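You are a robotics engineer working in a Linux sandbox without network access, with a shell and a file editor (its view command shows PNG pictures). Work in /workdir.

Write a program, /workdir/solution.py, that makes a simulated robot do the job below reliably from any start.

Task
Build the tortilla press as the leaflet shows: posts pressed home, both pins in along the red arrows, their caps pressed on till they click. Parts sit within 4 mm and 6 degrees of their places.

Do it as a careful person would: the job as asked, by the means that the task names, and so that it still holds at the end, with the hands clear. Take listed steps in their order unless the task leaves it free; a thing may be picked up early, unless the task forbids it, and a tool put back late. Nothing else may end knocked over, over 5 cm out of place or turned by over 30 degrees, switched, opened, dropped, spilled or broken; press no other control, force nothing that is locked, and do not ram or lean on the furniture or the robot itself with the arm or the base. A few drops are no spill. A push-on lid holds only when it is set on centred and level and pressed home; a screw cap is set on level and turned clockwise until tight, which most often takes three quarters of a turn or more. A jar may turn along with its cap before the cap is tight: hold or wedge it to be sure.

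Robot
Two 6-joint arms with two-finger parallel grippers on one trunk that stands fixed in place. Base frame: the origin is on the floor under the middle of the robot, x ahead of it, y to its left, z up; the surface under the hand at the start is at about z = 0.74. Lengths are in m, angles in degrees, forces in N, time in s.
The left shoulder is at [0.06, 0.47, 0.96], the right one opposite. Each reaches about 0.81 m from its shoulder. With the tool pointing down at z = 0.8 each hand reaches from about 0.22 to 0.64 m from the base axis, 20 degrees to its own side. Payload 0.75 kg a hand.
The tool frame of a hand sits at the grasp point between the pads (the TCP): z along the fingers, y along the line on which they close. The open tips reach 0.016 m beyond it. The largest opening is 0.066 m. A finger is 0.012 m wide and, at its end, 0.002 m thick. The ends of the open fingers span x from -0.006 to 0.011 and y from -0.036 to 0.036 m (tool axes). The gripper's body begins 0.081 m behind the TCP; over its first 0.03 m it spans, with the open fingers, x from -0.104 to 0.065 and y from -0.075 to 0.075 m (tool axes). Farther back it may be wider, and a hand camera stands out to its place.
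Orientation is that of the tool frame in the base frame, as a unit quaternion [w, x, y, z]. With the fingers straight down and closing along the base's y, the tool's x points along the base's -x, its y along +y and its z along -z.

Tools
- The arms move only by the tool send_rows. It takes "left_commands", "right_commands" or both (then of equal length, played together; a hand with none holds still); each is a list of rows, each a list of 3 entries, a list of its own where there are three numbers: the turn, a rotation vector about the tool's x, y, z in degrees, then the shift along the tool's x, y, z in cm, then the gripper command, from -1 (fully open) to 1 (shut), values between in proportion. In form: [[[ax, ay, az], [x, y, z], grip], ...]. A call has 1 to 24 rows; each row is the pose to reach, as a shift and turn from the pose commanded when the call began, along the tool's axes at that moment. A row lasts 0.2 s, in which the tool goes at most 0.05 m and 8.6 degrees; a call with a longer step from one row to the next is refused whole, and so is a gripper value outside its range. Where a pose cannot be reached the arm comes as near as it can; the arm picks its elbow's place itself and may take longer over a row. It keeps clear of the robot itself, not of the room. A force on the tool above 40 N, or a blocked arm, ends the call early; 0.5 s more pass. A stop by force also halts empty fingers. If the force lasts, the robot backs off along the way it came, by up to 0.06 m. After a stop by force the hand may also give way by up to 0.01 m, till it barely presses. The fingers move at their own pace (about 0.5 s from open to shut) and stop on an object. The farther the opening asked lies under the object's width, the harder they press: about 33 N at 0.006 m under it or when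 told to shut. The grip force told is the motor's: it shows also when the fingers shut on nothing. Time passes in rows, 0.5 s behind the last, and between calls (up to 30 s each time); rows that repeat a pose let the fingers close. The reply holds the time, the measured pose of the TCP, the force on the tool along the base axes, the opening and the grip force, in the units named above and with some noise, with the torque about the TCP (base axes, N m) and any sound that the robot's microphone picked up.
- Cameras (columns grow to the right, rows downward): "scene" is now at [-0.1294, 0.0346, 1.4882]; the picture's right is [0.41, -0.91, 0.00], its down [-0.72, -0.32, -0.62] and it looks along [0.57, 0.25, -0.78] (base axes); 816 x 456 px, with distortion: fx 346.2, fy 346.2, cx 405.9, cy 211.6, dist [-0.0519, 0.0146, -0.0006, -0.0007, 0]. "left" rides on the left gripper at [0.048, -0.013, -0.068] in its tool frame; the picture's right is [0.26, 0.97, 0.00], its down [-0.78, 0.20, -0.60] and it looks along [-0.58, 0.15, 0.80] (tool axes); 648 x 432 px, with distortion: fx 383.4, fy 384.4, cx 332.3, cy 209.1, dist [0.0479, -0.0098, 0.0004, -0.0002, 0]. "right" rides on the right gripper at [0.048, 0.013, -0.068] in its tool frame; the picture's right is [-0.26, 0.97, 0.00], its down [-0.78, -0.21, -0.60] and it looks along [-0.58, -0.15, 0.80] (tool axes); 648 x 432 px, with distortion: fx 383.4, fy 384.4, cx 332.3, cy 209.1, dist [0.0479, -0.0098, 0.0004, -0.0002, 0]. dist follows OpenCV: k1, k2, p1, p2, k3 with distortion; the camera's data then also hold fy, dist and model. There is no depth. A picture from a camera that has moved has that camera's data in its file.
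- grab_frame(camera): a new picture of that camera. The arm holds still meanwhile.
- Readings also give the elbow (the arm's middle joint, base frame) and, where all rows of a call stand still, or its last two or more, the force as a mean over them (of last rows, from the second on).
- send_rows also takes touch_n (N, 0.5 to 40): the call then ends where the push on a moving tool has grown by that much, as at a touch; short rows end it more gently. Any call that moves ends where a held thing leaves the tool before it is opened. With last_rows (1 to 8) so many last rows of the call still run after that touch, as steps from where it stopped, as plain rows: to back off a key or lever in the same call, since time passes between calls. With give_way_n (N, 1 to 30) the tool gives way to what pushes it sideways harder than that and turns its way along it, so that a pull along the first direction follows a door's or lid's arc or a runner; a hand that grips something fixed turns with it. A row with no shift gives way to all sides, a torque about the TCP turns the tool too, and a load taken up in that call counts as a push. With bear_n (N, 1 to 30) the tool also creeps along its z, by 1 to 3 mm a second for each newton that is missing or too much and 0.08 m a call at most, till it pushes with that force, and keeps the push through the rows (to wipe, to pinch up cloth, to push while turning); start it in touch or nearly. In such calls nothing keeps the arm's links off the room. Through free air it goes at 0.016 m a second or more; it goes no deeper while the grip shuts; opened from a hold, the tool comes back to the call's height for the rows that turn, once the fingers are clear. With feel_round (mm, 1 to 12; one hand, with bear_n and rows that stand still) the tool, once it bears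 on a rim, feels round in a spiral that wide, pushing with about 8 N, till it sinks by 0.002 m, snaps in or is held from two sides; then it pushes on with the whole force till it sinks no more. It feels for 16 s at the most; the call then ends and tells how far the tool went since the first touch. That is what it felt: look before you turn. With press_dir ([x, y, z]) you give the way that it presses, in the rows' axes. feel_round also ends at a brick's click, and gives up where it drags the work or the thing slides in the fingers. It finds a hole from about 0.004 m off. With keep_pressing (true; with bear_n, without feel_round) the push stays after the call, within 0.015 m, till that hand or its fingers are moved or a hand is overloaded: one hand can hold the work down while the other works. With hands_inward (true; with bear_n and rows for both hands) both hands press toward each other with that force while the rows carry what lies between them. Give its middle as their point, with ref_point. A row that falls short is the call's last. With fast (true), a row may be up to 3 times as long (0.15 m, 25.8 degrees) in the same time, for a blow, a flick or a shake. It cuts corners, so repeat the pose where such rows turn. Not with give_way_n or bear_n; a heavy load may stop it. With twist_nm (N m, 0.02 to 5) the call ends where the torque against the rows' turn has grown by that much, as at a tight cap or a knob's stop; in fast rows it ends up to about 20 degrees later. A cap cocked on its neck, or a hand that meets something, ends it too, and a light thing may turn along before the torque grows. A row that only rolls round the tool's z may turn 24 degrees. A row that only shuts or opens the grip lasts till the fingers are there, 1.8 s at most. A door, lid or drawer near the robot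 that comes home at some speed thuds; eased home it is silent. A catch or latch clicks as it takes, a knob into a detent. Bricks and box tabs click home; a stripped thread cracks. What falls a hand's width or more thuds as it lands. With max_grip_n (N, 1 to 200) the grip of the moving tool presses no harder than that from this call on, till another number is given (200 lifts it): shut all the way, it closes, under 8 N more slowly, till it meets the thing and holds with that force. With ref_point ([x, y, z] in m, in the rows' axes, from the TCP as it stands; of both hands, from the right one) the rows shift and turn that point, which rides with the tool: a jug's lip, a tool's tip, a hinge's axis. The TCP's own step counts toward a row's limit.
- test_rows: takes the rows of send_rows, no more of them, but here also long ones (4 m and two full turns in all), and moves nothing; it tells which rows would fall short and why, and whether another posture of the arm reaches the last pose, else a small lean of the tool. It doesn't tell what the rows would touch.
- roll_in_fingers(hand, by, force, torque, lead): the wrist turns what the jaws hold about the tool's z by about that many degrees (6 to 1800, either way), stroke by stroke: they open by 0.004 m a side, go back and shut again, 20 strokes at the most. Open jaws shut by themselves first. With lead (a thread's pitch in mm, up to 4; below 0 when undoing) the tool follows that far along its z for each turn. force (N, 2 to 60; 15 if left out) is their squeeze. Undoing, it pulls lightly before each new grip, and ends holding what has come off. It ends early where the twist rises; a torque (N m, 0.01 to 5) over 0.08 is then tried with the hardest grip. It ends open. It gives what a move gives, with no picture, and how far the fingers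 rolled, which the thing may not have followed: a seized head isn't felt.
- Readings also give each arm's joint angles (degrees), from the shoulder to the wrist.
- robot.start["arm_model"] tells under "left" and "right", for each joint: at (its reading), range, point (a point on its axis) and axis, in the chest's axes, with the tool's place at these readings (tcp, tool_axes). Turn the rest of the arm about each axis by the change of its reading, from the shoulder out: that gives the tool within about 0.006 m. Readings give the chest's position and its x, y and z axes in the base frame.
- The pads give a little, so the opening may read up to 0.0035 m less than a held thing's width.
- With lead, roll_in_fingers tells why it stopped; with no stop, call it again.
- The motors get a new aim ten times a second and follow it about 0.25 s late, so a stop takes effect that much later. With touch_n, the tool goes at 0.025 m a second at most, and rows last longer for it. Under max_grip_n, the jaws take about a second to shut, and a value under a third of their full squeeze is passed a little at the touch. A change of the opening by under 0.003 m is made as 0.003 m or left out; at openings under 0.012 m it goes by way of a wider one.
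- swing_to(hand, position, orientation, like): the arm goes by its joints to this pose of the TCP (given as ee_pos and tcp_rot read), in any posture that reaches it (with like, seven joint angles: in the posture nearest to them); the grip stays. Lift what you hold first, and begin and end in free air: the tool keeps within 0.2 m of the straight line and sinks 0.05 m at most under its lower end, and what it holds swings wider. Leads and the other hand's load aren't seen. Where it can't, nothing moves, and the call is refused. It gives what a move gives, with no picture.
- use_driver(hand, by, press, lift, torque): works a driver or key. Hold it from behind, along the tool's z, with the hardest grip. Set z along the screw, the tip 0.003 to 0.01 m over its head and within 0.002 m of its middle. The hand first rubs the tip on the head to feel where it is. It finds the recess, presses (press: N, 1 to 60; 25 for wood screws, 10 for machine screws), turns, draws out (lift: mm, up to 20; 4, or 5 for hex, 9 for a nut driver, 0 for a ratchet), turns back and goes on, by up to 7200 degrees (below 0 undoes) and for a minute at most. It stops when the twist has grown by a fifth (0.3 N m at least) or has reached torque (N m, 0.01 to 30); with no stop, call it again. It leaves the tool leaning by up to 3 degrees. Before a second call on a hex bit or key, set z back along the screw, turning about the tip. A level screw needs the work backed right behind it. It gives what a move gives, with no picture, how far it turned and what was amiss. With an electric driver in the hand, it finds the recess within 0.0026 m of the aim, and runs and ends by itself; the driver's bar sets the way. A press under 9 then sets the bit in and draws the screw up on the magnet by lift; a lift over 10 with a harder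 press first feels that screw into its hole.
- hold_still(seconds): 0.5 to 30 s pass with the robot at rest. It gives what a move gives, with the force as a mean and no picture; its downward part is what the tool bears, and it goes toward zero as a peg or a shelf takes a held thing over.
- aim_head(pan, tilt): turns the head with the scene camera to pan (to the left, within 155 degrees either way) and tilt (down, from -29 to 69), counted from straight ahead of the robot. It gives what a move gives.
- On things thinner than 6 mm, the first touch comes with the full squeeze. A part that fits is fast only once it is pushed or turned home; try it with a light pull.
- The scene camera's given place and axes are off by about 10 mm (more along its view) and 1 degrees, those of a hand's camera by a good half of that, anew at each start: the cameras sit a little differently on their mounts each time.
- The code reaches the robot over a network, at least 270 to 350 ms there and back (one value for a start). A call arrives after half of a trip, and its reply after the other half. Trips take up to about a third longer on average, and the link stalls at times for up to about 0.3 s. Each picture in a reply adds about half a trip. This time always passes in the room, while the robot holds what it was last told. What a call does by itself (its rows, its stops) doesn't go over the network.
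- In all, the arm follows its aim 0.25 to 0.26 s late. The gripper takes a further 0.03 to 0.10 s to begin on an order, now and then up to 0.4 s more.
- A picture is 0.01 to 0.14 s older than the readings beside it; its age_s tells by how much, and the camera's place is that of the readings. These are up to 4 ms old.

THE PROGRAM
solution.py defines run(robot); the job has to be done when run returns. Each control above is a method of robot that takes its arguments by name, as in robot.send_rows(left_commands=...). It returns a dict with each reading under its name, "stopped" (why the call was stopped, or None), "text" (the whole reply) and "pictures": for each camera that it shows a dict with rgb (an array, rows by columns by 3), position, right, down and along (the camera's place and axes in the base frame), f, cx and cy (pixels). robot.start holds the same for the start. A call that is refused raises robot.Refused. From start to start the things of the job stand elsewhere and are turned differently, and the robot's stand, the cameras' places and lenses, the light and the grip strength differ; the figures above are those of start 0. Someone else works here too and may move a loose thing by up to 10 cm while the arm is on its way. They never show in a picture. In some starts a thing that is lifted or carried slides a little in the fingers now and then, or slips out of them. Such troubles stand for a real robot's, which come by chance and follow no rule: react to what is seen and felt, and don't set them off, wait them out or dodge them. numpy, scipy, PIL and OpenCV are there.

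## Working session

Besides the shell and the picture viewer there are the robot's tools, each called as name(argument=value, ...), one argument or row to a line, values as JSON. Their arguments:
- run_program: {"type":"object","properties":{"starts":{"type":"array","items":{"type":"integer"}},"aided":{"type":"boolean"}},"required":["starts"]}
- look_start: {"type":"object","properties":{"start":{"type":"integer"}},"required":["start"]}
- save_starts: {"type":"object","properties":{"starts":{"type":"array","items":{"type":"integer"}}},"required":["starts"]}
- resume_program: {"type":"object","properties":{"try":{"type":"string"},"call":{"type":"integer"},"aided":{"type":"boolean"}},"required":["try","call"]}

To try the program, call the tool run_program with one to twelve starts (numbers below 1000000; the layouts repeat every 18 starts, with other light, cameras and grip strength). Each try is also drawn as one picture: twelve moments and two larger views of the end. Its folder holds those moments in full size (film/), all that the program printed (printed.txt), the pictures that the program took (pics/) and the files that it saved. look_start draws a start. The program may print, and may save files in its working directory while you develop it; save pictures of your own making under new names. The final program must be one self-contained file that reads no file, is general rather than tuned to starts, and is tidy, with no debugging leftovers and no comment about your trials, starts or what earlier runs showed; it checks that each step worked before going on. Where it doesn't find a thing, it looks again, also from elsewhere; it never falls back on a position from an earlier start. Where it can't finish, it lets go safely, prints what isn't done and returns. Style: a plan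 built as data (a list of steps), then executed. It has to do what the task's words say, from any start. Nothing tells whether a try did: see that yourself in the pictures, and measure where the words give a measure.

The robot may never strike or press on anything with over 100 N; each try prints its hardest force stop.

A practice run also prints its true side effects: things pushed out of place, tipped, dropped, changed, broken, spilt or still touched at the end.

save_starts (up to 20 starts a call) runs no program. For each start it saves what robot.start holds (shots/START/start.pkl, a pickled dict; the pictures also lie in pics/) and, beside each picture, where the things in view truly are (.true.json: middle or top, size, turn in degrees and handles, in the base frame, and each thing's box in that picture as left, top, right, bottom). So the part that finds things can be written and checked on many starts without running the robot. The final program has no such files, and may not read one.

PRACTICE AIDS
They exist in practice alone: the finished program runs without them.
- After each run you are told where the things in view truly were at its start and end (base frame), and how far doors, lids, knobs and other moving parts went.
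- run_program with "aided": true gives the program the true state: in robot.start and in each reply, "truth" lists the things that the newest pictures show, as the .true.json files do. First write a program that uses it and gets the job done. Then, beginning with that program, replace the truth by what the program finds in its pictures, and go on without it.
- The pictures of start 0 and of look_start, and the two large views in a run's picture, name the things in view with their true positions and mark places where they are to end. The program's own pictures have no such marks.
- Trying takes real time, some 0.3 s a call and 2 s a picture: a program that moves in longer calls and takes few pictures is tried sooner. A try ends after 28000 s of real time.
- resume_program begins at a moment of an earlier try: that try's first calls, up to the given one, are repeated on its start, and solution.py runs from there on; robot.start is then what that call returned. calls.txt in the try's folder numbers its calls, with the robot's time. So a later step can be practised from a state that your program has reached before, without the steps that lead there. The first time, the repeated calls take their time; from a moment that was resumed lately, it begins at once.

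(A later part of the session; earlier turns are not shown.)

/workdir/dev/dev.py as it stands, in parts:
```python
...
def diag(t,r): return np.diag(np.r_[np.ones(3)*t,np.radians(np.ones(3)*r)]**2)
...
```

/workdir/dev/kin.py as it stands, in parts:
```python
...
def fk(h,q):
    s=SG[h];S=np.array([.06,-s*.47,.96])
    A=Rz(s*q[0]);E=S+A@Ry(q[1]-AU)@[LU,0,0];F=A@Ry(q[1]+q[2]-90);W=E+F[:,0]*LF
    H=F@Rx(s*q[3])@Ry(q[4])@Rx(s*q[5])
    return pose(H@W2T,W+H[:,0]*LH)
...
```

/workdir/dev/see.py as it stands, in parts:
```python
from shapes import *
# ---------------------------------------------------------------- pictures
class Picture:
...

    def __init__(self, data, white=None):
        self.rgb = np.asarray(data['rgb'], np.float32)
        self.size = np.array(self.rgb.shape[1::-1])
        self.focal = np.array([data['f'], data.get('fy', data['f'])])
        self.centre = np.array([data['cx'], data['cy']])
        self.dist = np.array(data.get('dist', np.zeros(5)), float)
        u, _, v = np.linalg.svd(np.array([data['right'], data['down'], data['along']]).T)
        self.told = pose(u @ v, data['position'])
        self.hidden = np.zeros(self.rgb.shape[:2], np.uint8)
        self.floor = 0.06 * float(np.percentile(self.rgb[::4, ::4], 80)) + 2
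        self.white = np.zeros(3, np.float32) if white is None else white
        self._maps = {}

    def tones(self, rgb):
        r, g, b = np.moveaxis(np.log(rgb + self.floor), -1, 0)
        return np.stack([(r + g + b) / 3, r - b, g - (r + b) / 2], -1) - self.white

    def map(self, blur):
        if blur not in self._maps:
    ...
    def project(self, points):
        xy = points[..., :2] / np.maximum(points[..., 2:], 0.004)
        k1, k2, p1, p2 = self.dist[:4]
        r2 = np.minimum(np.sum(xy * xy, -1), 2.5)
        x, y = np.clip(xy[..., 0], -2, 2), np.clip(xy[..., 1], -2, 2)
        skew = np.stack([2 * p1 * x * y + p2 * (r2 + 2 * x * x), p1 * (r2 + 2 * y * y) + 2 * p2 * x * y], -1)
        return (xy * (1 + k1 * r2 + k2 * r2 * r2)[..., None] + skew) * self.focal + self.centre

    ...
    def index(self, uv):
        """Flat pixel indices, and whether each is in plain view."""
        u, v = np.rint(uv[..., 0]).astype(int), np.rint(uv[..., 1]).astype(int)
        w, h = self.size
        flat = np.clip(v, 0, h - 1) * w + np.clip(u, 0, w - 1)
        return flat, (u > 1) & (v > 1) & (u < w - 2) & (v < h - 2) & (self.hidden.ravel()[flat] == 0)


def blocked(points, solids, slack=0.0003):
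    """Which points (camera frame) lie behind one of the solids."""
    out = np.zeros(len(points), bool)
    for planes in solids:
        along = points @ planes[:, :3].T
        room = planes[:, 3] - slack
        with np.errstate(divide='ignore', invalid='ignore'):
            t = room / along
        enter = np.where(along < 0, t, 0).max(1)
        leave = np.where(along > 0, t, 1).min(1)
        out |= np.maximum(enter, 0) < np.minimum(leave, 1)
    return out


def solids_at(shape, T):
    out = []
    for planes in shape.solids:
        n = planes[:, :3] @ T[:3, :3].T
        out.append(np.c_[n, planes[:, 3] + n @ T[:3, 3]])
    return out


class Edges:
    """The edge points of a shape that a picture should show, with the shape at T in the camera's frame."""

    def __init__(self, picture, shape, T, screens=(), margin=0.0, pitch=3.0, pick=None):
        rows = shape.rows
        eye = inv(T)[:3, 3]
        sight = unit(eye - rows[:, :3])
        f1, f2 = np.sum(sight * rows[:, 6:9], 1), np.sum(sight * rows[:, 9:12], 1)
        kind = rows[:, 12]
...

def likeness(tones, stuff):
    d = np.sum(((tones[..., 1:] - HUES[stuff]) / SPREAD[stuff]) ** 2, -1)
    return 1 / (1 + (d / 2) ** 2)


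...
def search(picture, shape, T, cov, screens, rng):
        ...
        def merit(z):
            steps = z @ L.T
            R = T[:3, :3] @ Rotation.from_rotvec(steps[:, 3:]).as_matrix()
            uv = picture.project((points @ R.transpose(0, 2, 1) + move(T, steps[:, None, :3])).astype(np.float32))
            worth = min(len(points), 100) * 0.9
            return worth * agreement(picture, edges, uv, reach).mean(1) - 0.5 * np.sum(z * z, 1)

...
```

View /tmp/lay.png

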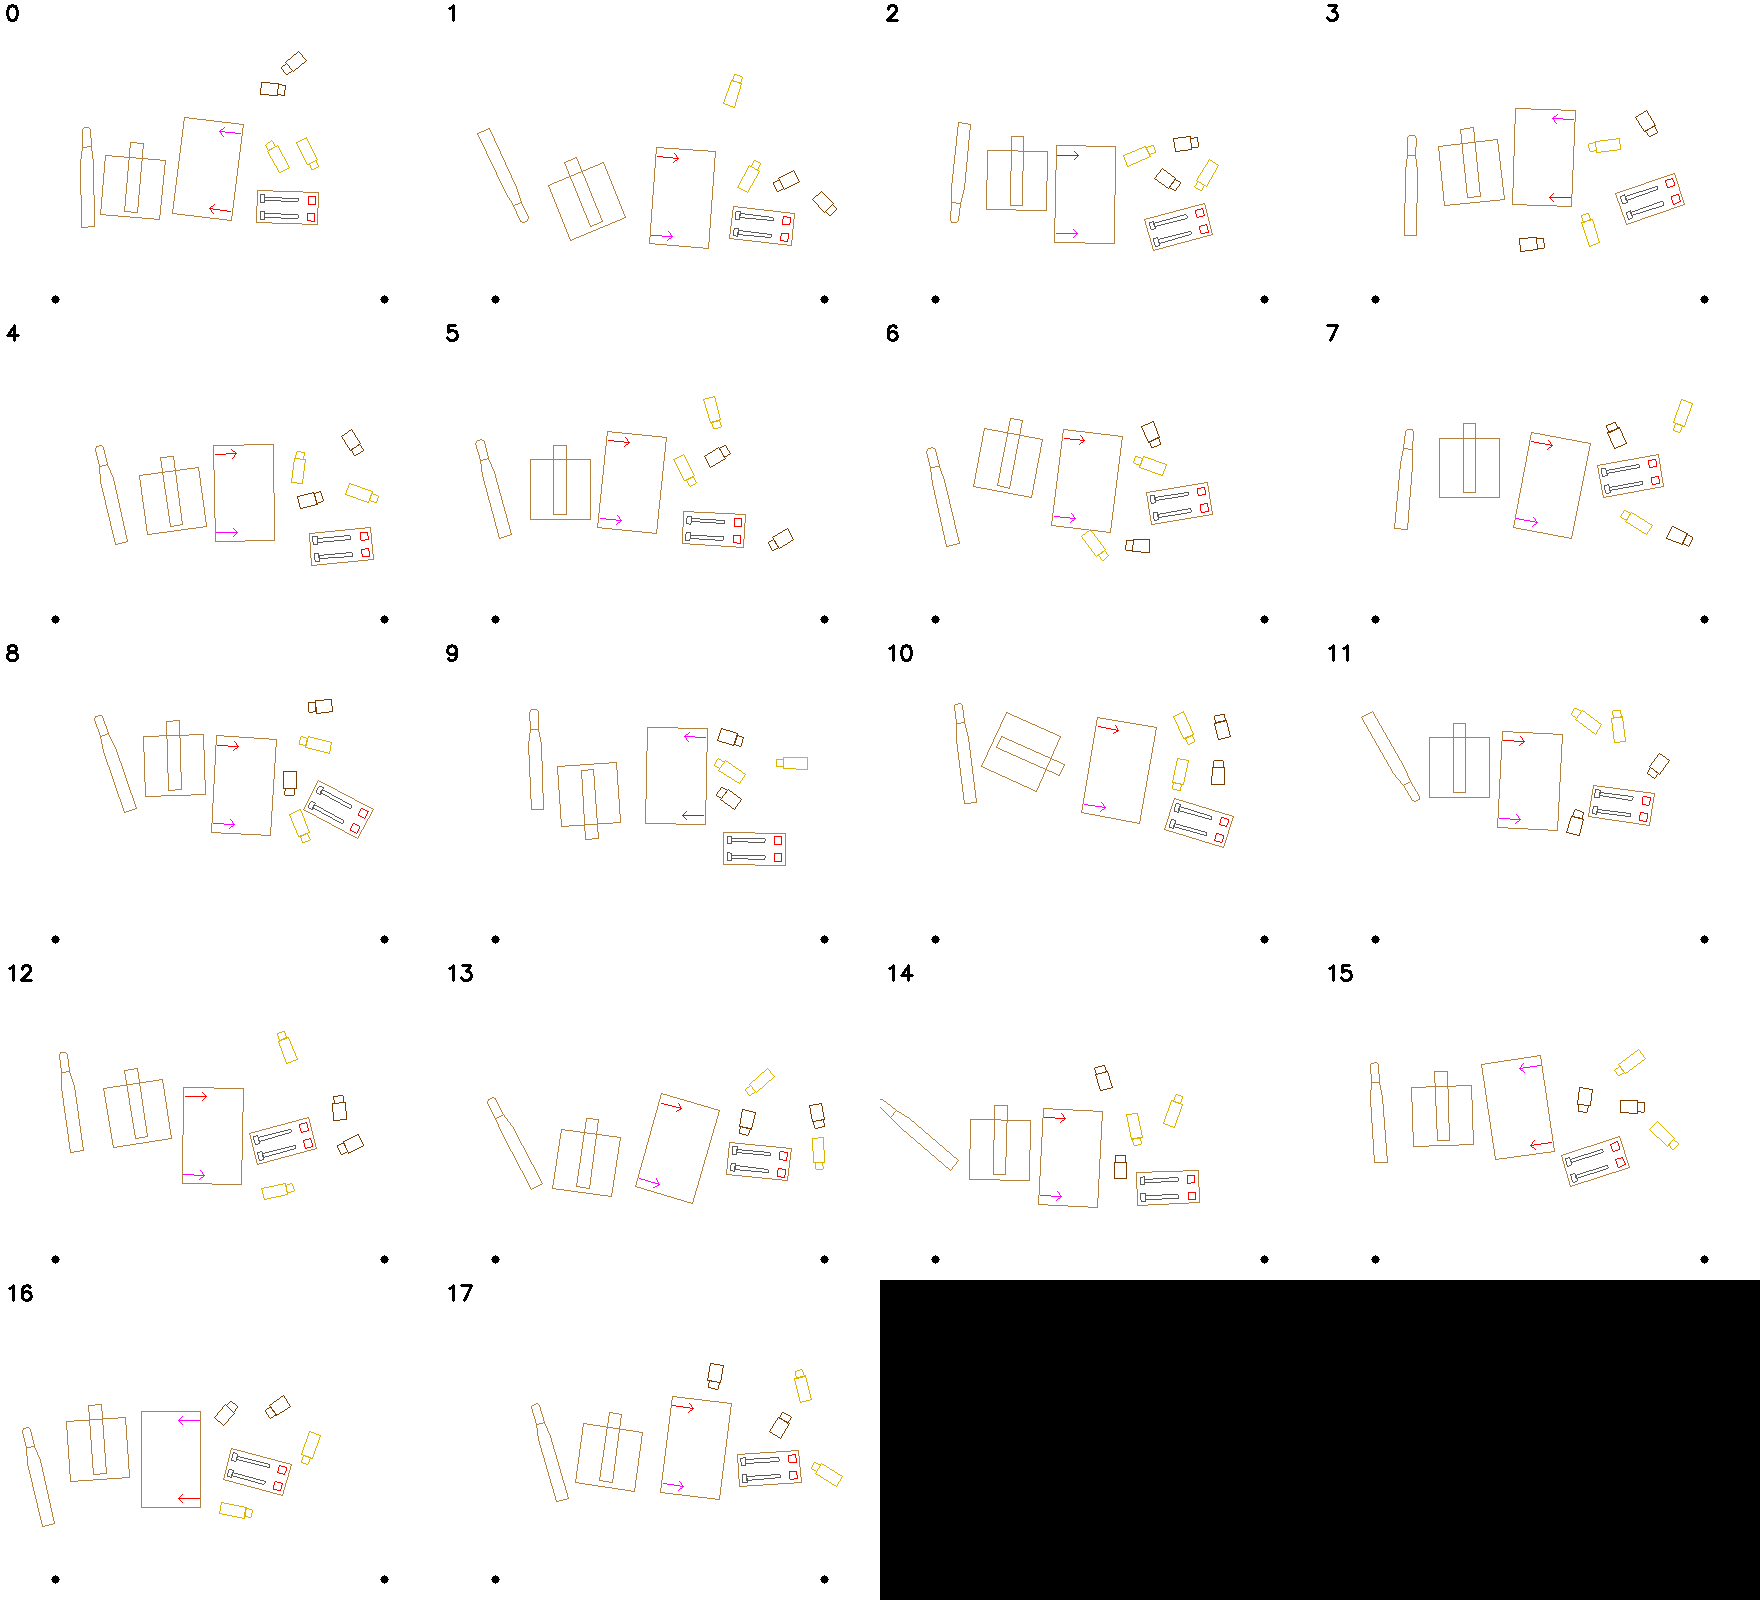

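```bash
mkdir -p /workdir/src && cd /workdir/src && cat > a_geo.py <<'E'
import cv2
import numpy as np
from scipy.spatial.transform import Rotation

# ---------------------------------------------------------------- geometry

inv = np.linalg.inv
norm = np.linalg.norm
X, Y, Z = np.eye(3)


def pose(R=None, p=(0, 0, 0)):
    R, p = np.eye(3) if R is None else R, np.asarray(p, float)
    T = np.zeros(np.broadcast_shapes(R.shape[:-2], p.shape[:-1]) + (4, 4))
    T[..., :3, :3], T[..., :3, 3], T[..., 3, 3] = R, p, 1
    return T


def shift(x=0.0, y=0.0, z=0.0):
    return pose(None, np.stack(np.broadcast_arrays(x, y, z), -1))


def about(axis, degrees):
    a = np.radians(degrees)
    T = np.tile(np.eye(4), np.shape(a) + (1, 1))
    i, j = (axis + 1) % 3, (axis + 2) % 3
    T[..., i, i] = T[..., j, j] = np.cos(a)
    T[..., j, i], T[..., i, j] = np.sin(a), -np.sin(a)
    return T


def Rx(degrees):
    return about(0, degrees)


def Ry(degrees):
    return about(1, degrees)


def Rz(degrees):
    return about(2, degrees)


def turn(vector):
    """The turn by a rotation vector in degrees."""
    return pose(Rotation.from_rotvec(vector, degrees=True).as_matrix())


def move(T, points):
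    points = np.asarray(points, float)
    if points.ndim == 1:
        return T[..., :3, :3] @ points + T[..., :3, 3]
    return points @ np.swapaxes(T[..., :3, :3], -1, -2) + T[..., None, :3, 3]


def twist(v):
    """Pose of a step given as a shift in m and a turn in rad."""
    v = np.asarray(v, float)
    return pose(Rotation.from_rotvec(v[..., 3:]).as_matrix(), v[..., :3])


def twist_of(T):
    return np.concatenate([T[..., :3, 3], Rotation.from_matrix(T[..., :3, :3]).as_rotvec()], -1)


def gap(A, B):
    """Distance in m and angle in degrees between two poses."""
    v = twist_of(inv(A) @ B)
    return norm(v[..., :3], axis=-1), np.degrees(norm(v[..., 3:], axis=-1))


def between(A, B, count):
    """Poses on the straight way from A to B, without A."""
    return A @ twist(np.arange(1, count + 1)[:, None] / count * twist_of(inv(A) @ B))


def adjoint(T):
    R = T[:3, :3]
    return np.block([[R, np.cross(T[:3, 3], R.T).T], [np.zeros((3, 3)), R]])


def unit(v):
    return v / np.maximum(norm(v, axis=-1, keepdims=True), 1e-12)


def angle(a, b):
    return np.degrees(np.arccos(np.clip(np.sum(unit(a) * unit(b), -1), -1, 1)))


def aligned(a, b):
    """The least turn that takes direction a to direction b."""
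    return turn(unit(np.cross(a, b)) * angle(a, b))


def wrap(a):
    return (a + 180) % 360 - 180


def spread(mm, degrees):
    """Covariance of a pose from its standard deviations along and about its axes."""
    return np.diag(np.r_[np.ones(3) * mm / 1000, np.radians(np.ones(3) * degrees)] ** 2)


def grid(*axes):
    """Every combination of the given values, as one flat array for each."""
    return [a.ravel() for a in np.meshgrid(*axes, indexing='ij')]
E
cat > b_shapes.py <<'E'
from a_geo import *

# ---------------------------------------------------------------- shapes

ROUND, SHARP, OPENING, MARK = range(4)
OAK, PINE, WALNUT, RED, STEEL, BLACK = range(6)
BORE = 0.0055


class Shape:
    """Convex solids, with points along their edges and round the holes and marks on them."""

    def __init__(self):
        self.solids, self.corners, self.rows = [], [], []

    def _edge(self, a, b, n1, n2, kind, stuff, pitch):
        count = max(1, int(round(norm(b - a) / pitch)))
        for s in (np.arange(count) + 0.5) / count:
            self.rows.append(np.r_[a + s * (b - a), (b - a) / count, n1, n2, kind, stuff])

    def loft(self, rings, stuff, pitch=0.002):
        rings = np.array(rings, float)
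        m, k = rings.shape[:2]
        middle = rings.mean((0, 1))
        nxt = np.roll(rings, -1, 1)
        side = unit(np.cross(nxt[1:] - rings[:-1], rings[1:] - nxt[:-1]))
        side *= np.sign(np.sum(side * (rings[:-1] - middle), -1, keepdims=True))
        ends = [unit(np.cross(r - r.mean(0), np.roll(r, -1, 0) - r.mean(0)).sum(0)) for r in rings[[0, -1]]]
        ends = [n * np.sign(n @ (r[0] - middle)) for n, r in zip(ends, rings[[0, -1]])]
        normals = np.vstack([side.reshape(-1, 3), ends])
        points = rings.reshape(-1, 3)
        self.solids.append(np.c_[normals, (points @ normals.T).max(0)])
        self.corners.append(points)
        for i in range(m):
            for j in range(k):
                edges = [(nxt[i, j], side[i - 1, j] if i else ends[0], side[i, j] if i < m - 1 else ends[1])]
                if i < m - 1:
                    edges.append((rings[i + 1, j], side[i, j - 1], side[i, j]))
                for b, n1, n2 in edges:
                    self._edge(rings[i, j], b, n1, n2, SHARP if n1 @ n2 < 0.5 else ROUND, stuff, pitch)
        return self

    def outline(self, points, normal, kind, stuff):
        points, normal = np.array(points, float), np.array(normal, float)
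        nxt = np.roll(points, -1, 0)
        sense = np.sign(np.cross(points, nxt).sum(0) @ normal)
        for a, b in zip(points, nxt):
            self._edge(a, b, normal, sense * unit(np.cross(b - a, normal)), kind, stuff, 0.0015)
        return self

    def bore(self, half, y, z, stuff):
        for s in (-1, 1):
            self.outline(disc(s * half, BORE) + (0, y, z), (s, 0, 0), OPENING, stuff)
        return self

    def done(self):
        rows = np.array(self.rows)
        keep = np.ones(len(rows), bool)
        for n1, n2 in ((rows[:, 6:9], rows[:, 9:12]), (rows[:, 9:12], rows[:, 6:9])):
            probe = rows[:, :3] + 0.0004 * n1 - 0.0003 * unit(n2 - n1 * np.sum(n1 * n2, 1, keepdims=True))
            for planes in self.solids:
                keep &= (probe @ planes[:, :3].T > planes[:, 3]).any(1)
        self.rows = rows[keep | (rows[:, 12] >= OPENING)]
        self.points = np.vstack(self.corners)
        self.middle = (self.points.min(0) + self.points.max(0)) / 2
        self.radius = norm(self.points - self.middle, axis=1).max()
        self.skin = thin(np.vstack([self.points, self.rows[:, :3]]), max(0.007, self.radius / 9))
        return self


def thin(points, pitch):
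    return points[np.unique(np.floor(points / pitch).astype(int), axis=0, return_index=True)[1]]


def rect(x, y, z, y0=0.0):
    return np.array([(-x, y0 - y, z), (x, y0 - y, z), (x, y0 + y, z), (-x, y0 + y, z)])


def ring(x0, x1, y0, y1, z):
    return np.array([(x0, y0, z), (x1, y0, z), (x1, y1, z), (x0, y1, z)])


def section(x, y, z0, z1):
    return np.array([(-x, y, z0), (x, y, z0), (x, y, z1), (-x, y, z1)])


def disc(x, radius, sides=24):
    a = np.arange(sides) * 2 * np.pi / sides
    return np.c_[np.full(sides, x), radius * np.cos(a), radius * np.sin(a)]


def solids_at(solids, T):
    out = []
    for planes in solids:
        n = planes[:, :3] @ T[:3, :3].T
        out.append(np.c_[n, planes[:, 3] + n @ T[:3, 3]])
    return out


def outside(points, solids):
    """How far each point lies outside the solids, at the least; below zero inside."""
    return np.min([(points @ planes[:, :3].T - planes[:, 3]).max(-1) for planes in solids], 0)


# ---------------------------------------------------------------- the kit
# In the base's frame the arrows point along x and the short posts stand at +y. All holes run along x.

TABLE = 0.74
DECK = 0.034
SOCKET_X, SOCKET_Y, TENON = 0.029, 0.112, 0.020
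POST_HEIGHT = {'short post': 0.048, 'tall post': 0.070}
POST_HOLE = {'short post': 0.031, 'tall post': 0.053}
RIB_TOP, SHAFT, HEAD, CAP = 0.042, 0.096, 0.012, 0.020


def base_shape():
    shape = Shape().loft([rect(0.085, 0.138, 0), rect(0.085, 0.138, DECK)], OAK, 0.003)
    half = [(-0.0803, 0.0035), (-0.0603, 0.0035), (-0.0603, 0.010)]
    arrow = np.array([(x, y, DECK) for x, y in half + [(-0.0452, 0)] + [(x, -y) for x, y in half[::-1]]])
    for y, length in ((SOCKET_Y, 0.0145), (-SOCKET_Y, 0.0115)):
        for x in (-SOCKET_X, SOCKET_X):
            shape.outline(rect(0.0105, length, DECK, y) + (x, 0, 0), Z, OPENING, OAK)
        shape.outline(arrow + (0, y, 0), Z, MARK, RED)
    return shape.done()


def post_shape(kind, body, tenon, stuff):
    shape = Shape().loft([rect(0.01, body, 0), rect(0.01, body, POST_HEIGHT[kind])], stuff)
    shape.loft([rect(0.008, tenon - 0.002, -TENON), rect(0.01, tenon, 0.002 - TENON), rect(0.01, tenon, 0)], stuff)
    return shape.bore(0.01, 0, POST_HOLE[kind], stuff).done()


def plate_shape():
    shape = Shape().loft([rect(w, w, z) for w, z in ((0.0838, 0), (0.085, 0.0012), (0.085, 0.0188), (0.0838, 0.02))], OAK, 0.003)
    shape.loft([section(0.018, y, 0.02, RIB_TOP) for y in (-0.07, 0.127)], OAK)
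    return shape.bore(0.018, SOCKET_Y, POST_HOLE['short post'], OAK).done()


def lever_shape():
    shape = Shape().loft([section(w, y, 0, 0.022) for w, y in ((0.018, -0.015), (0.018, 0.17), (0.012, 0.214))], PINE)
    shape.loft([section(w, y, 0, 0.022) for w, y in ((0.012, 0.214), (0.012, 0.2635), (0.007, 0.27))], PINE)
    return shape.bore(0.018, 0, 0.011, PINE).done()


def pin_shape():
    shape = Shape().loft([disc(-HEAD, 0.011), disc(0, 0.011)], BLACK)
    return shape.loft([disc(0, 0.0049), disc(SHAFT - 0.002, 0.0049), disc(SHAFT, 0.0029)], STEEL).done()


SHAPES = {
    'base': base_shape(),
    'plate': plate_shape(),
    'lever': lever_shape(),
    'rest': Shape().loft([rect(0.088, 0.046, 0), rect(0.088, 0.046, 0.004)], PINE, 0.003).done(),
    'short post': post_shape('short post', 0.018, 0.014, WALNUT),
    'tall post': post_shape('tall post', 0.016, 0.011, PINE),
    'pin': pin_shape(),
    'cap': Shape().loft([disc(0, 0.011), disc(CAP, 0.011)], RED).done(),
}
E
cat > c_arms.py <<'E'
from b_shapes import *
from functools import lru_cache

# ---------------------------------------------------------------- the arms

SIDES = {'left': -1, 'right': 1}
OTHER = {'left': 'right', 'right': 'left'}
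UPPER, SKEW, FORE, REACH = np.hypot(0.3, 0.06), np.degrees(np.arctan2(0.3, 0.06)), 0.3, 0.1998
LOWEST, HIGHEST = np.array([[-170, -98, 21, -168, -99, -168], [170, 64, 168, 168, 120, 168]])
WIDEST = 0.066
FINGER = [(-0.0004, 0.0098, 0.0, 0.001, 0.0158), (-0.018, 0.0195, 0.0047, 0.0233, -0.034),
          (-0.018, 0.0275, 0.0047, 0.036, -0.039), (-0.026, 0.033, 0.006, 0.040, -0.05), (-0.03, 0.033, 0.007, 0.041, -0.081)]
HOUSING = [(-0.035, 0.04, 0.075, -0.081, -0.111), (-0.104, -0.03, 0.035, -0.081, -0.14),
           (0.03, 0.066, 0.035, -0.056, -0.1), (-0.04, 0.04, 0.045, -0.111, -0.2)]


def shoulder(side):
    return np.array([0.06, -SIDES[side] * 0.47, 0.96])


def links(side, q):
    """Frames at the six joints and at the tool."""
    q, s = np.moveaxis(np.asarray(q, float), -1, 0), SIDES[side]
    frames = [pose(None, shoulder(side)) @ Rz(s * q[0])]
    for step in (Ry(q[1] - SKEW), shift(UPPER) @ Ry(q[2] - 90 + SKEW), shift(FORE) @ Rx(s * q[3]), Ry(q[4]),
                 Rx(s * q[5]), shift(REACH) @ Ry(90)):
        frames.append(frames[-1] @ step)
    return frames


def tool_at(side, q):
    return links(side, q)[-1]


def jacobian(side, q):
    """The tool's twist, in its own axes, for a radian of each joint."""
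    frames, s = links(side, q), SIDES[side]
    axes = np.array([F[:3, :3] @ a for F, a in zip(frames, (s * Z, Y, Y, s * X, Y, s * X))])
    return adjoint(inv(frames[-1])) @ np.c_[np.cross([F[:3, 3] for F in frames[:6]], axes), axes].T


def joints_for(side, T, flip):
    """Joint angles for tool poses, with the wrist bent one way (1) or the other (-1); NaN out of reach."""
    s = SIDES[side]
    wrist = T[..., :3, 3] - REACH * T[..., :3, 2] - shoulder(side)
    d = norm(wrist, axis=-1)
    azimuth = np.degrees(np.arctan2(wrist[..., 1], wrist[..., 0]))
    rise = np.degrees(np.arcsin(wrist[..., 2] / d))
    with np.errstate(invalid='ignore'):
        a, b = [np.degrees(np.arccos((u * u + d * d - v * v) / (2 * u * d))) for u, v in ((UPPER, FORE), (FORE, UPPER))]
    M = Ry(rise - b) @ Rz(-azimuth) @ T @ Ry(-90)
    return np.stack([s * azimuth, SKEW - rise - a, 90 - SKEW + a + b,
                     s * np.degrees(np.arctan2(flip * M[..., 1, 0], -flip * M[..., 2, 0])),
                     flip * np.degrees(np.arccos(np.clip(M[..., 0, 0], -1, 1))),
                     s * np.degrees(np.arctan2(flip * M[..., 0, 1], flip * M[..., 0, 2]))], -1)


def joints_near(side, T, q):
    both = np.stack([joints_for(side, T, flip) for flip in (1, -1)])
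    both = q + wrap(both - q)
    return np.where((abs(both[0] - q).sum(-1) <= abs(both[1] - q).sum(-1))[..., None], both[0], both[1])


def finger_rings(opening, s):
    return [ring(x0, x1, s * (opening / 2 + y0), s * (opening / 2 + y1), z) for x0, x1, y0, y1, z in FINGER]


def finger_shape(opening):
    """The outline of the fingertips, as the hand's own camera sees it."""
    shape = Shape()
    for s in (-1, 1):
        shape.loft(finger_rings(opening, s)[:2], BLACK, 0.001)
    shape.done().rows[:, 12] = ROUND
    shape.rows = shape.rows[shape.rows[:, 2] > -0.02]
    return shape


@lru_cache(None)
def hand_shape(millimetres):
    shape = Shape()
    for s in (-1, 1):
        rings = finger_rings(millimetres / 1000, s)
        shape.loft(rings[:2], BLACK, 0.005).loft(rings[1:4], BLACK, 0.02).loft(rings[3:], BLACK, 0.02)
    for x0, x1, y, z0, z1 in HOUSING:
        shape.loft([ring(x0, x1, -y, y, z) for z in (z0, z1)], BLACK, 0.02)
    points = np.vstack([shape.done().points, shape.rows[:, :3]])
    tips = points[:, 2] > -0.03
    shape.skin = np.vstack([thin(points[tips], 0.005), thin(points[~tips], 0.02)])
    return shape


def hand(opening):
    return hand_shape(int(round(opening * 1000)))


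LIMB = 0.045


def limbs(side, q):
    """Points along the upper arm and the forearm, which are LIMB thick round them."""
    frames = links(side, q)
    steps = np.linspace(0, 1, 7)[:, None] * X
    return np.concatenate([move(frames[1], UPPER * steps[2:]), move(frames[2], FORE * steps[1:])], -2)
E
python3 - <<'E'
import sys;sys.path.insert(0,'/workdir/dev')
from c_arms import *
import kin
rng=np.random.default_rng(0)
q=rng.uniform(LOWEST,HIGHEST,(1000,6))
for h in SIDES:
    T=tool_at(h,q);print(abs(T[5]-kin.fk(h,q[5])).max(),np.nanmedian(abs(joints_near(h,T,q)-q).max(1)))
    J=jacobian(h,q[3]);d=np.array([1,2,-1,2,1,3])*1e-4;print(J@np.radians(d)-twist_of(inv(T[3])@tool_at(h,q[3]+d)))
print(len(hand(.03).skin),{k:len(s.skin) for k,s in SHAPES.items()})
E
cd /workdir; python3 - <<'E'
import pickle
L=pickle.load(open('runs/003_start2/log.pkl','rb'))
for n,a,r,t in L[3:6]: print(n,a,{k:v for k,v in r.items()})
E
```

```text
1.1102230246251565e-16 5.684341886080802e-14
[ 8.55762098e-13  4.61881161e-13  5.85079239e-12  1.04039507e-11
 -9.58239391e-12 -4.70861423e-12]
1.1102230246251565e-16 5.684341886080802e-14
[ 8.55762098e-13 -4.61881161e-13  5.85079239e-12 -1.04039507e-11
 -9.58239391e-12  4.70861423e-12]
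215 {'base': 116, 'plate': 130, 'lever': 84, 'rest': 48, 'short post': 82, 'tall post': 96, 'pin': 92, 'cap': 36}
send_rows {'right_commands': [[[-9.737640275418563e-32, -1.5902773407317582e-15, -1.7655625192200634e-31], [0.0, 0.0, 0.0], -1]]} {'stopped': None, 'text': "time: 5.4\nleft_ee_pos: [0.2997, 0.2993, 0.9923]\nleft_tcp_rot: [-0.011, -0.001, 1.0, 0.009]\nleft_ft_force: [3.4, -3.0, 1.1]\nleft_mean force: [4.05, -3.42, 1.24]\nleft_ft_torque: [0.04, 0.08, 0.02]\nleft_opening: 0.0661\nleft_finger_force: 0.1\nleft_joint angles: [35.5, -9.5, 0.0, 113.8, 0.0, 77.4, 35.5]\nleft_elbow: [0.0681, 0.465, 1.2661]\nright_ee_pos: [0.4004, -0.0517, 0.9171]\nright_tcp_rot: [0.178, -0.683, 0.685, 0.181]\nright_ft_force: [0.2, 0.5, 2.4]\nright_mean force: [1.43, 0.75, 2.96]\nright_ft_torque: [-0.12, 0.1, 0.1]\nright_opening: 0.0661\nright_finger_force: 0.1\nright_joint angles: [43.2, 26.8, 0.0, 84.7, 27.6, 50.9, -60.9]\nright_elbow: [0.1969, -0.341, 1.2011]\nright joints allow a turn about the tool's z of: [230.0, -110.0]\nchest position: [0.0001, -0.0, 0.96]\nchest axes: [[1.0, 0.0, 0.0], [0.0, 1.0, 0.0], [0.0, 0.0, 1.0]]\nhead pan, tilt: [16.8, 48.8]", 'time': 5.4, 'left_ee_pos': [0.2997, 0.2993, 0.9923], 'left_tcp_rot': [-0.011, -0.001, 1.0, 0.009], 'left_ft_force': [3.4, -3.0, 1.1], 'left_mean force': [4.05, -3.42, 1.24], 'left_ft_torque': [0.04, 0.08, 0.02], 'left_opening': 0.0661, 'left_finger_force': 0.1, 'left_joint angles': [35.5, -9.5, 0.0, 113.8, 0.0, 77.4, 35.5], 'left_elbow': [0.0681, 0.465, 1.2661], 'right_ee_pos': [0.4004, -0.0517, 0.9171], 'right_tcp_rot': [0.178, -0.683, 0.685, 0.181], 'right_ft_force': [0.2, 0.5, 2.4], 'right_mean force': [1.43, 0.75, 2.96], 'right_ft_torque': [-0.12, 0.1, 0.1], 'right_opening': 0.0661, 'right_finger_force': 0.1, 'right_joint angles':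 [43.2, 26.8, 0.0, 84.7, 27.6, 50.9, -60.9], 'right_elbow': [0.1969, -0.341, 1.2011], "right joints allow a turn about the tool's z of": [230.0, -110.0], 'chest position': [0.0001, -0.0, 0.96], 'chest axes': [[1.0, 0.0, 0.0], [0.0, 1.0, 0.0], [0.0, 0.0, 1.0]], 'head pan, tilt': [16.8, 48.8], 'pictures': {}}
send_rows {'right_commands': [[[-1.4999999999999998, -1.5910042124837095e-15, -2.5980762113533187], [-1.4911770755463738, 2.244705980548123, 0.860931485976113], -1]]} {'stopped': None, 'text': "time: 6.4\nleft_ee_pos: [0.2997, 0.2995, 0.9922]\nleft_tcp_rot: [-0.011, -0.001, 1.0, 0.009]\nleft_ft_force: [3.5, -2.6, 0.6]\nleft_ft_torque: [0.05, 0.1, -0.03]\nleft_opening: 0.0661\nleft_finger_force: 0.0\nleft_joint angles: [35.5, -9.5, 0.0, 113.8, 0.0, 77.4, 35.5]\nleft_elbow: [0.0681, 0.465, 1.2661]\nright_ee_pos: [0.3795, -0.0355, 0.9161]\nright_tcp_rot: [-0.175, 0.701, -0.667, -0.185]\nright_ft_force: [1.7, 1.2, 1.9]\nright_ft_torque: [-0.1, 0.08, 0.11]\nright_opening: 0.0661\nright_finger_force: 0.1\nright_joint angles: [46.0, 26.9, 0.0, 84.8, 27.8, 50.8, -61.3]\nright_elbow: [0.1911, -0.334, 1.2012]\nright joints allow a turn about the tool's z of: [230.0, -110.0]\nchest position: [0.0001, -0.0, 0.96]\nchest axes: [[1.0, 0.0, 0.0], [0.0, 1.0, 0.0], [0.0, 0.0, 1.0]]\nhead pan, tilt: [16.8, 48.8]", 'time': 6.4, 'left_ee_pos': [0.2997, 0.2995, 0.9922], 'left_tcp_rot': [-0.011, -0.001, 1.0, 0.009], 'left_ft_force': [3.5, -2.6, 0.6], 'left_ft_torque': [0.05, 0.1, -0.03], 'left_opening': 0.0661, 'left_finger_force': 0.0, 'left_joint angles': [35.5, -9.5, 0.0, 113.8, 0.0, 77.4, 35.5], 'left_elbow': [0.0681, 0.465, 1.2661], 'right_ee_pos': [0.3795, -0.0355, 0.9161], 'right_tcp_rot': [-0.175, 0.701, -0.667, -0.185], 'right_ft_force': [1.7, 1.2, 1.9], 'right_ft_torque': [-0.1,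 0.08, 0.11], 'right_opening': 0.0661, 'right_finger_force': 0.1, 'right_joint angles': [46.0, 26.9, 0.0, 84.8, 27.8, 50.8, -61.3], 'right_elbow': [0.1911, -0.334, 1.2012], "right joints allow a turn about the tool's z of": [230.0, -110.0], 'chest position': [0.0001, -0.0, 0.96], 'chest axes': [[1.0, 0.0, 0.0], [0.0, 1.0, 0.0], [0.0, 0.0, 1.0]], 'head pan, tilt': [16.8, 48.8], 'pictures': {}}
send_rows {'right_commands': [[[0.24999999999999956, -1.3772419181507656e-15, 0.43301270189221786], [0.2583366235095197, -0.36521987511352605, -0.14915071912475764], -1]]} {'stopped': None, 'text': "time: 7.4\nleft_ee_pos: [0.2996, 0.2996, 0.9922]\nleft_tcp_rot: [-0.011, -0.001, 1.0, 0.009]\nleft_ft_force: [3.6, -2.6, 1.5]\nleft_ft_torque: [0.06, 0.1, 0.0]\nleft_opening: 0.0661\nleft_finger_force: 0.0\nleft_joint angles: [35.4, -9.5, 0.0, 113.8, 0.0, 77.4, 35.5]\nleft_elbow: [0.0681, 0.465, 1.2661]\nright_ee_pos: [0.3808, -0.0367, 0.9152]\nright_tcp_rot: [-0.175, 0.7, -0.667, -0.185]\nright_ft_force: [-2.4, -0.8, 1.0]\nright_ft_torque: [0.05, -0.08, -0.07]\nright_opening: 0.0661\nright_finger_force: 0.0\nright_joint angles: [45.8, 27.0, 0.0, 84.8, 27.8, 50.8, -61.5]\nright_elbow: [0.192, -0.3341, 1.2]\nright joints allow a turn about the tool's z of: [230.0, -110.0]\nchest position: [0.0001, -0.0, 0.96]\nchest axes: [[1.0, 0.0, 0.0], [0.0, 1.0, 0.0], [0.0, 0.0, 1.0]]\nhead pan, tilt: [16.8, 48.8]", 'time': 7.4, 'left_ee_pos': [0.2996, 0.2996, 0.9922], 'left_tcp_rot': [-0.011, -0.001, 1.0, 0.009], 'left_ft_force': [3.6, -2.6, 1.5], 'left_ft_torque': [0.06, 0.1, 0.0], 'left_opening': 0.0661, 'left_finger_force': 0.0, 'left_joint angles': [35.4, -9.5, 0.0, 113.8, 0.0, 77.4, 35.5], 'left_elbow': [0.0681, 0.465, 1.2661], 'right_ee_pos': [0.3808, -0.0367, 0.9152], 'right_tcp_rot': [-0.175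, 0.7, -0.667, -0.185], 'right_ft_force': [-2.4, -0.8, 1.0], 'right_ft_torque': [0.05, -0.08, -0.07], 'right_opening': 0.0661, 'right_finger_force': 0.0, 'right_joint angles': [45.8, 27.0, 0.0, 84.8, 27.8, 50.8, -61.5], 'right_elbow': [0.192, -0.3341, 1.2], "right joints allow a turn about the tool's z of": [230.0, -110.0], 'chest position': [0.0001, -0.0, 0.96], 'chest axes': [[1.0, 0.0, 0.0], [0.0, 1.0, 0.0], [0.0, 0.0, 1.0]], 'head pan, tilt': [16.8, 48.8], 'pictures': {}}
```

```bash
cd /workdir/src && python3 - <<'E'
s=open('../dev/see.py').read()
s=s.replace('from shapes import *','from c_arms import *')
a=s.index('def solids_at');b=s.index('class Edges');s=s[:a]+s[b:]
s=s.replace('solids_at(shape, T)','solids_at(shape.solids, T)')
a=s.index('HUES = ');b=s.index('def likeness')
s=s[:a]+'''HUES = np.array([[0.92, 0.03], [0.78, 0.05], [0.66, -0.07], [1.25, -0.35], [0.25, 0], [0.27, 0]], np.float32)
SPREAD = np.array([[0.33, 0.13], [0.33, 0.13], [0.30, 0.13], [0.50, 0.25], [0.35, 0.15], [0.28, 0.15]], np.float32)


'''+s[b:]
s=s.replace('''def __init__(self, data, white=None):''','''def __init__(self, data, table=None):''')
s=s.replace('''        self.white = np.zeros(3, np.float32) if white is None else white
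        self._maps = {}
''','''        self._maps = {}
        self.table = np.zeros(3, np.float32)
        tones = self.tones(cv2.GaussianBlur(self.rgb, (0, 0), 2)[::4, ::4])
        bluest = np.median(tones[tones[..., 1] < np.percentile(tones[..., 1], 10) + 0.03], 0) * np.float32([0, 1, 1])
        bluest[1] = min(bluest[1], -0.2)
        self.table = bluest if table is None or bluest[1] < table[1] + 0.06 else table
''').replace('- self.white','- self.table')
s=s.replace('pose(u @ v,','pose(u @ v,')
s=s.replace('''            R = T[:3, :3] @ Rotation.from_rotvec(steps[:, 3:]).as_matrix()
            uv = picture.project((points @ R.transpose(0, 2, 1) + move(T, steps[:, None, :3])).astype(np.float32))
''','''            uv = picture.project(move(T @ twist(steps), points).astype(np.float32))
''').replace('''            steps = z @ L.T
''','').replace('twist(steps)','twist(z @ L.T)')
s=s.replace('''def blocked(''','''    def hide(self, corners, grow=3):
        """Masks what a convex body, given by its corners in the camera's frame, covers."""
        a, b = np.triu_indices(len(corners), 1)
        points = (corners[a] + np.linspace(0, 1, 8)[:, None, None] * (corners[b] - corners[a])).reshape(-1, 3)
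        points = points[points[:, 2] > 0.005]
        if len(points) > 3:
            hull = cv2.convexHull(np.rint(self.project(points)).astype(np.int32))
            cv2.fillConvexPoly(self.hidden, hull, 1)
            cv2.polylines(self.hidden, [hull], True, 1, 2 * grow)


def blocked(''').replace('''(self.hidden.ravel()[flat] == 0)


    def hide''','''(self.hidden.ravel()[flat] == 0)

    def hide''')
open('d_see.py','w').write(s)
E
cat > e_world.py <<'E'
from d_see import *

# ---------------------------------------------------------------- what is where

FLEX = spread(0.8, 0.2)
EDGE_NOISE = spread(0.15, 0.15)


class World:
    """A Kalman filter over the arms' joint errors, the cameras' mounts and the poses of the things.

    Everything is a frame on a parent: the room (None), a hand, the head or another thing."""

    def __init__(self):
        self.slots, self.local, self.parent, self.kind = {}, {}, {}, {}
        self.cov = np.zeros((0, 0))
        self.q, self.offsets, self.head = {}, {}, np.eye(4)
        for side in SIDES:
            self._slot(side + ' joints', np.diag(np.radians([1.2, 0.8, 0.8, 2.5, 2.5, 2.5]) ** 2))
            self.offsets[side] = np.zeros(6)
            self.put(side, np.eye(4), FLEX)

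    def _slot(self, name, cov):
        if name not in self.slots:
            self.slots[name] = slice(len(self.cov), len(self.cov) + 6)
            self.cov = np.pad(self.cov, (0, 6))
        i = self.slots[name]
        self.cov[i], self.cov[:, i] = 0, 0
        self.cov[i, i] = cov

    def put(self, name, T, cov, parent=None, kind=None):
        self._slot(name, cov)
        self.local[name], self.parent[name] = T, parent
        if kind:
            self.kind[name] = kind

    def forget(self, name):
        self.kind.pop(name, None)
        self.parent[name] = None

    def shape(self, name):
        return SHAPES[self.kind[name]]

    def read(self, side, q):
        """Takes an arm's joint readings; what was known of its flex fades as it moves."""
        i, keep = self.slots[side], np.exp(-norm(q - self.q.get(side, q)) / 60)
        self.cov[i] *= keep
        self.cov[:, i] *= keep
        self.cov[i, i] += (1 - keep ** 2) * FLEX
        self.local[side], self.q[side] = twist(keep * twist_of(self.local[side])), q

    def frame(self, name):
        """A frame's pose in the room, and how it depends on the filter's state."""
        J = np.zeros((6, len(self.cov)))
        if name is None or name == 'head':
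            return self.head if name else np.eye(4), J
        if name in SIDES:
            q = self.q[name] + self.offsets[name]
            T, J[:, self.slots[name + ' joints']] = tool_at(name, q), jacobian(name, q)
        else:
            T, J = self.frame(self.parent[name])
        J = adjoint(inv(self.local[name])) @ J
        J[:, self.slots[name]] += np.eye(6)
        return T @ self.local[name], J

    def at(self, name, seen_from=None):
        return inv(self.frame(seen_from)[0]) @ self.frame(name)[0]

    def relative(self, name, seen_from):
        (A, Ja), (B, Jb) = self.frame(seen_from), self.frame(name)
        T = inv(A) @ B
        return T, Jb - adjoint(inv(T)) @ Ja

    def doubt(self, name, seen_from=None):
        J = self.relative(name, seen_from)[1]
        return J @ self.cov @ J.T

    def attach(self, name, parent):
        T, J = self.relative(name, parent)
        F = np.eye(len(self.cov))
        F[self.slots[name]] = J
        self.cov = F @ self.cov @ F.T
        self.local[name], self.parent[name] = T, parent

    def loosen(self, name, cov):
        self.cov[self.slots[name], self.slots[name]] += cov

    def learn(self, name, seen_from, T, info, pull=np.zeros(6), noise=np.zeros((6, 6))):
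        """Takes in that a frame lies at T from another, with the given information matrix."""
        expected, J = self.relative(name, seen_from)
        soften = inv(np.eye(6) + info @ noise)
        pull, info = soften @ (info @ twist_of(inv(expected) @ T) + pull), soften @ info
        gain = self.cov @ J.T @ inv(np.eye(6) + info @ J @ self.cov @ J.T)
        step = gain @ pull
        self.cov -= gain @ info @ J @ self.cov
        self.cov = (self.cov + self.cov.T) / 2
        for side in SIDES:
            self.offsets[side] = self.offsets[side] + np.degrees(step[self.slots[side + ' joints']])
        for key in self.local:
            self.local[key] = self.local[key] @ twist(step[self.slots[key]])

    def held(self, side):
        return next((name for name in self.kind if self.parent[name] == side), None)

    def joints(self, side):
        return self.q[side] + self.offsets[side]


def level(T, mm, degrees, up_mm=0.0, tilt=0.0):
    """Covariance, in its own axes, of a thing at T that may have slid and turned on a level surface."""
    A = adjoint(pose(T[:3, :3].T))
    return A @ spread(np.array([mm, mm, up_mm]), np.array([tilt, tilt, degrees])) @ A.T
E
sed -n 1,70p d_see.py
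```

```text
from c_arms import *
# ---------------------------------------------------------------- pictures

class Picture:
    """One camera frame: its lens, and its brightness and two hues at several scales."""

    def __init__(self, data, table=None):
        self.rgb = np.asarray(data['rgb'], np.float32)
        self.size = np.array(self.rgb.shape[1::-1])
        self.focal = np.array([data['f'], data.get('fy', data['f'])])
        self.centre = np.array([data['cx'], data['cy']])
        self.dist = np.array(data.get('dist', np.zeros(5)), float)
        u, _, v = np.linalg.svd(np.array([data['right'], data['down'], data['along']]).T)
        self.told = pose(u @ v, data['position'])
        self.hidden = np.zeros(self.rgb.shape[:2], np.uint8)
        self.floor = 0.06 * float(np.percentile(self.rgb[::4, ::4], 80)) + 2
        self._maps = {}
        self.table = np.zeros(3, np.float32)
        tones = self.tones(cv2.GaussianBlur(self.rgb, (0, 0), 2)[::4, ::4])
        bluest = np.median(tones[tones[..., 1] < np.percentile(tones[..., 1], 10) + 0.03], 0) * np.float32([0, 1, 1])
        bluest[1] = min(bluest[1], -0.2)
        self.table = bluest if table is None or bluest[1] < table[1] + 0.06 else table

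    def tones(self, rgb):
        r, g, b = np.moveaxis(np.log(rgb + self.floor), -1, 0)
        return np.stack([(r + g + b) / 3, r - b, g - (r + b) / 2], -1) - self.table

    def map(self, blur):
        if blur not in self._maps:
            self._maps[blur] = cv2.GaussianBlur(self.tones(cv2.GaussianBlur(self.rgb, (0, 0), 0.7)), (0, 0), blur)
        return self._maps[blur]

    def project(self, points):
        xy = points[..., :2] / np.maximum(points[..., 2:], 0.004)
        k1, k2, p1, p2 = self.dist[:4]
        r2 = np.minimum(np.sum(xy * xy, -1), 2.5)
        x, y = np.clip(xy[..., 0], -2, 2), np.clip(xy[..., 1], -2, 2)
        skew = np.stack([2 * p1 * x * y + p2 * (r2 + 2 * x * x), p1 * (r2 + 2 * y * y) + 2 * p2 * x * y], -1)
        return (xy * (1 + k1 * r2 + k2 * r2 * r2)[..., None] + skew) * self.focal + self.centre

    def rays(self, pixels):
        K = np.array([[self.focal[0], 0, self.centre[0]], [0, self.focal[1], self.centre[1]], [0, 0, 1]])
        xy = cv2.undistortPoints(np.asarray(pixels, float).reshape(-1, 1, 2), K, self.dist)[:, 0]
        return np.c_[xy, np.ones(len(xy))]

    def index(self, uv):
        """Flat pixel indices, and whether each is in plain view."""
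        u, v = np.rint(uv[..., 0]).astype(int), np.rint(uv[..., 1]).astype(int)
        w, h = self.size
        flat = np.clip(v, 0, h - 1) * w + np.clip(u, 0, w - 1)
        return flat, (u > 1) & (v > 1) & (u < w - 2) & (v < h - 2) & (self.hidden.ravel()[flat] == 0)

    def hide(self, corners, grow=3):
        """Masks what a convex body, given by its corners in the camera's frame, covers."""
        a, b = np.triu_indices(len(corners), 1)
        points = (corners[a] + np.linspace(0, 1, 8)[:, None, None] * (corners[b] - corners[a])).reshape(-1, 3)
        points = points[points[:, 2] > 0.005]
        if len(points) > 3:
            hull = cv2.convexHull(np.rint(self.project(points)).astype(np.int32))
            cv2.fillConvexPoly(self.hidden, hull, 1)
            cv2.polylines(self.hidden, [hull], True, 1, 2 * grow)


def blocked(points, solids, slack=0.0003):
    """Which points (camera frame) lie behind one of the solids."""
    out = np.zeros(len(points), bool)
    for planes in solids:
        along = points @ planes[:, :3].T
        room = planes[:, 3] - slack
        with np.errstate(divide='ignore', invalid='ignore'):
```

```bash
cd /workdir; ls runs/005_start4/pics | head -12; python3 dev/mont.py /tmp/m.png 2 1 runs/005_start4/pics/00[1-9]_scene.png runs/005_start5/pics/00[1-9]_scene.png runs/005_start13/pics/00[1-9]_scene.png runs/002_start3/pics/015_scene.png; cat dev/mont.py; cat runs/002_start3/calls.txt | head -30
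```

```text
000_left.json
000_left.png
000_right.json
000_right.png
000_scene.json
000_scene.png
005_scene.json
005_scene.png
008_left.json
008_left.png
011_left.json
011_left.png
import cv2,sys,numpy as np,os
def mont(fs,out,cols=2,scale=1,rot=True):
    ims=[]
    for f in fs:
        im=cv2.imread(f) if isinstance(f,str) else f
        if rot and isinstance(f,str) and 'scene' not in f: im=cv2.rotate(im,cv2.ROTATE_180)
        im=cv2.resize(im,None,fx=scale,fy=scale,interpolation=cv2.INTER_AREA if scale<1 else cv2.INTER_CUBIC)
        if isinstance(f,str): cv2.putText(im,os.path.basename(f)[:-4],(3,14),0,.5,(0,255,255),1)
        ims.append(im)
    H=max(i.shape[0] for i in ims);W=max(i.shape[1] for i in ims)
    ims=[np.pad(i,((0,H-i.shape[0]),(0,W-i.shape[1]),(0,0))) for i in ims]
    while len(ims)%cols: ims.append(ims[0]*0)
    cv2.imwrite(out,np.vstack([np.hstack(ims[i:i+cols]) for i in range(0,len(ims),cols)]))
if __name__=='__main__':
    mont(sys.argv[4:],sys.argv[1],int(sys.argv[2]),float(sys.argv[3]))
1 1.4 s swing_to
2 3.0 s swing_to
3 3.3 s grab_frame
4 4.8 s swing_to
5 5.2 s grab_frame
6 6.0 s grab_frame
7 7.5 s swing_to
8 7.8 s grab_frame
9 8.6 s grab_frame
10 10.8 s swing_to
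11 11.1 s grab_frame
12 12.3 s send_rows
13 12.6 s test_rows
```

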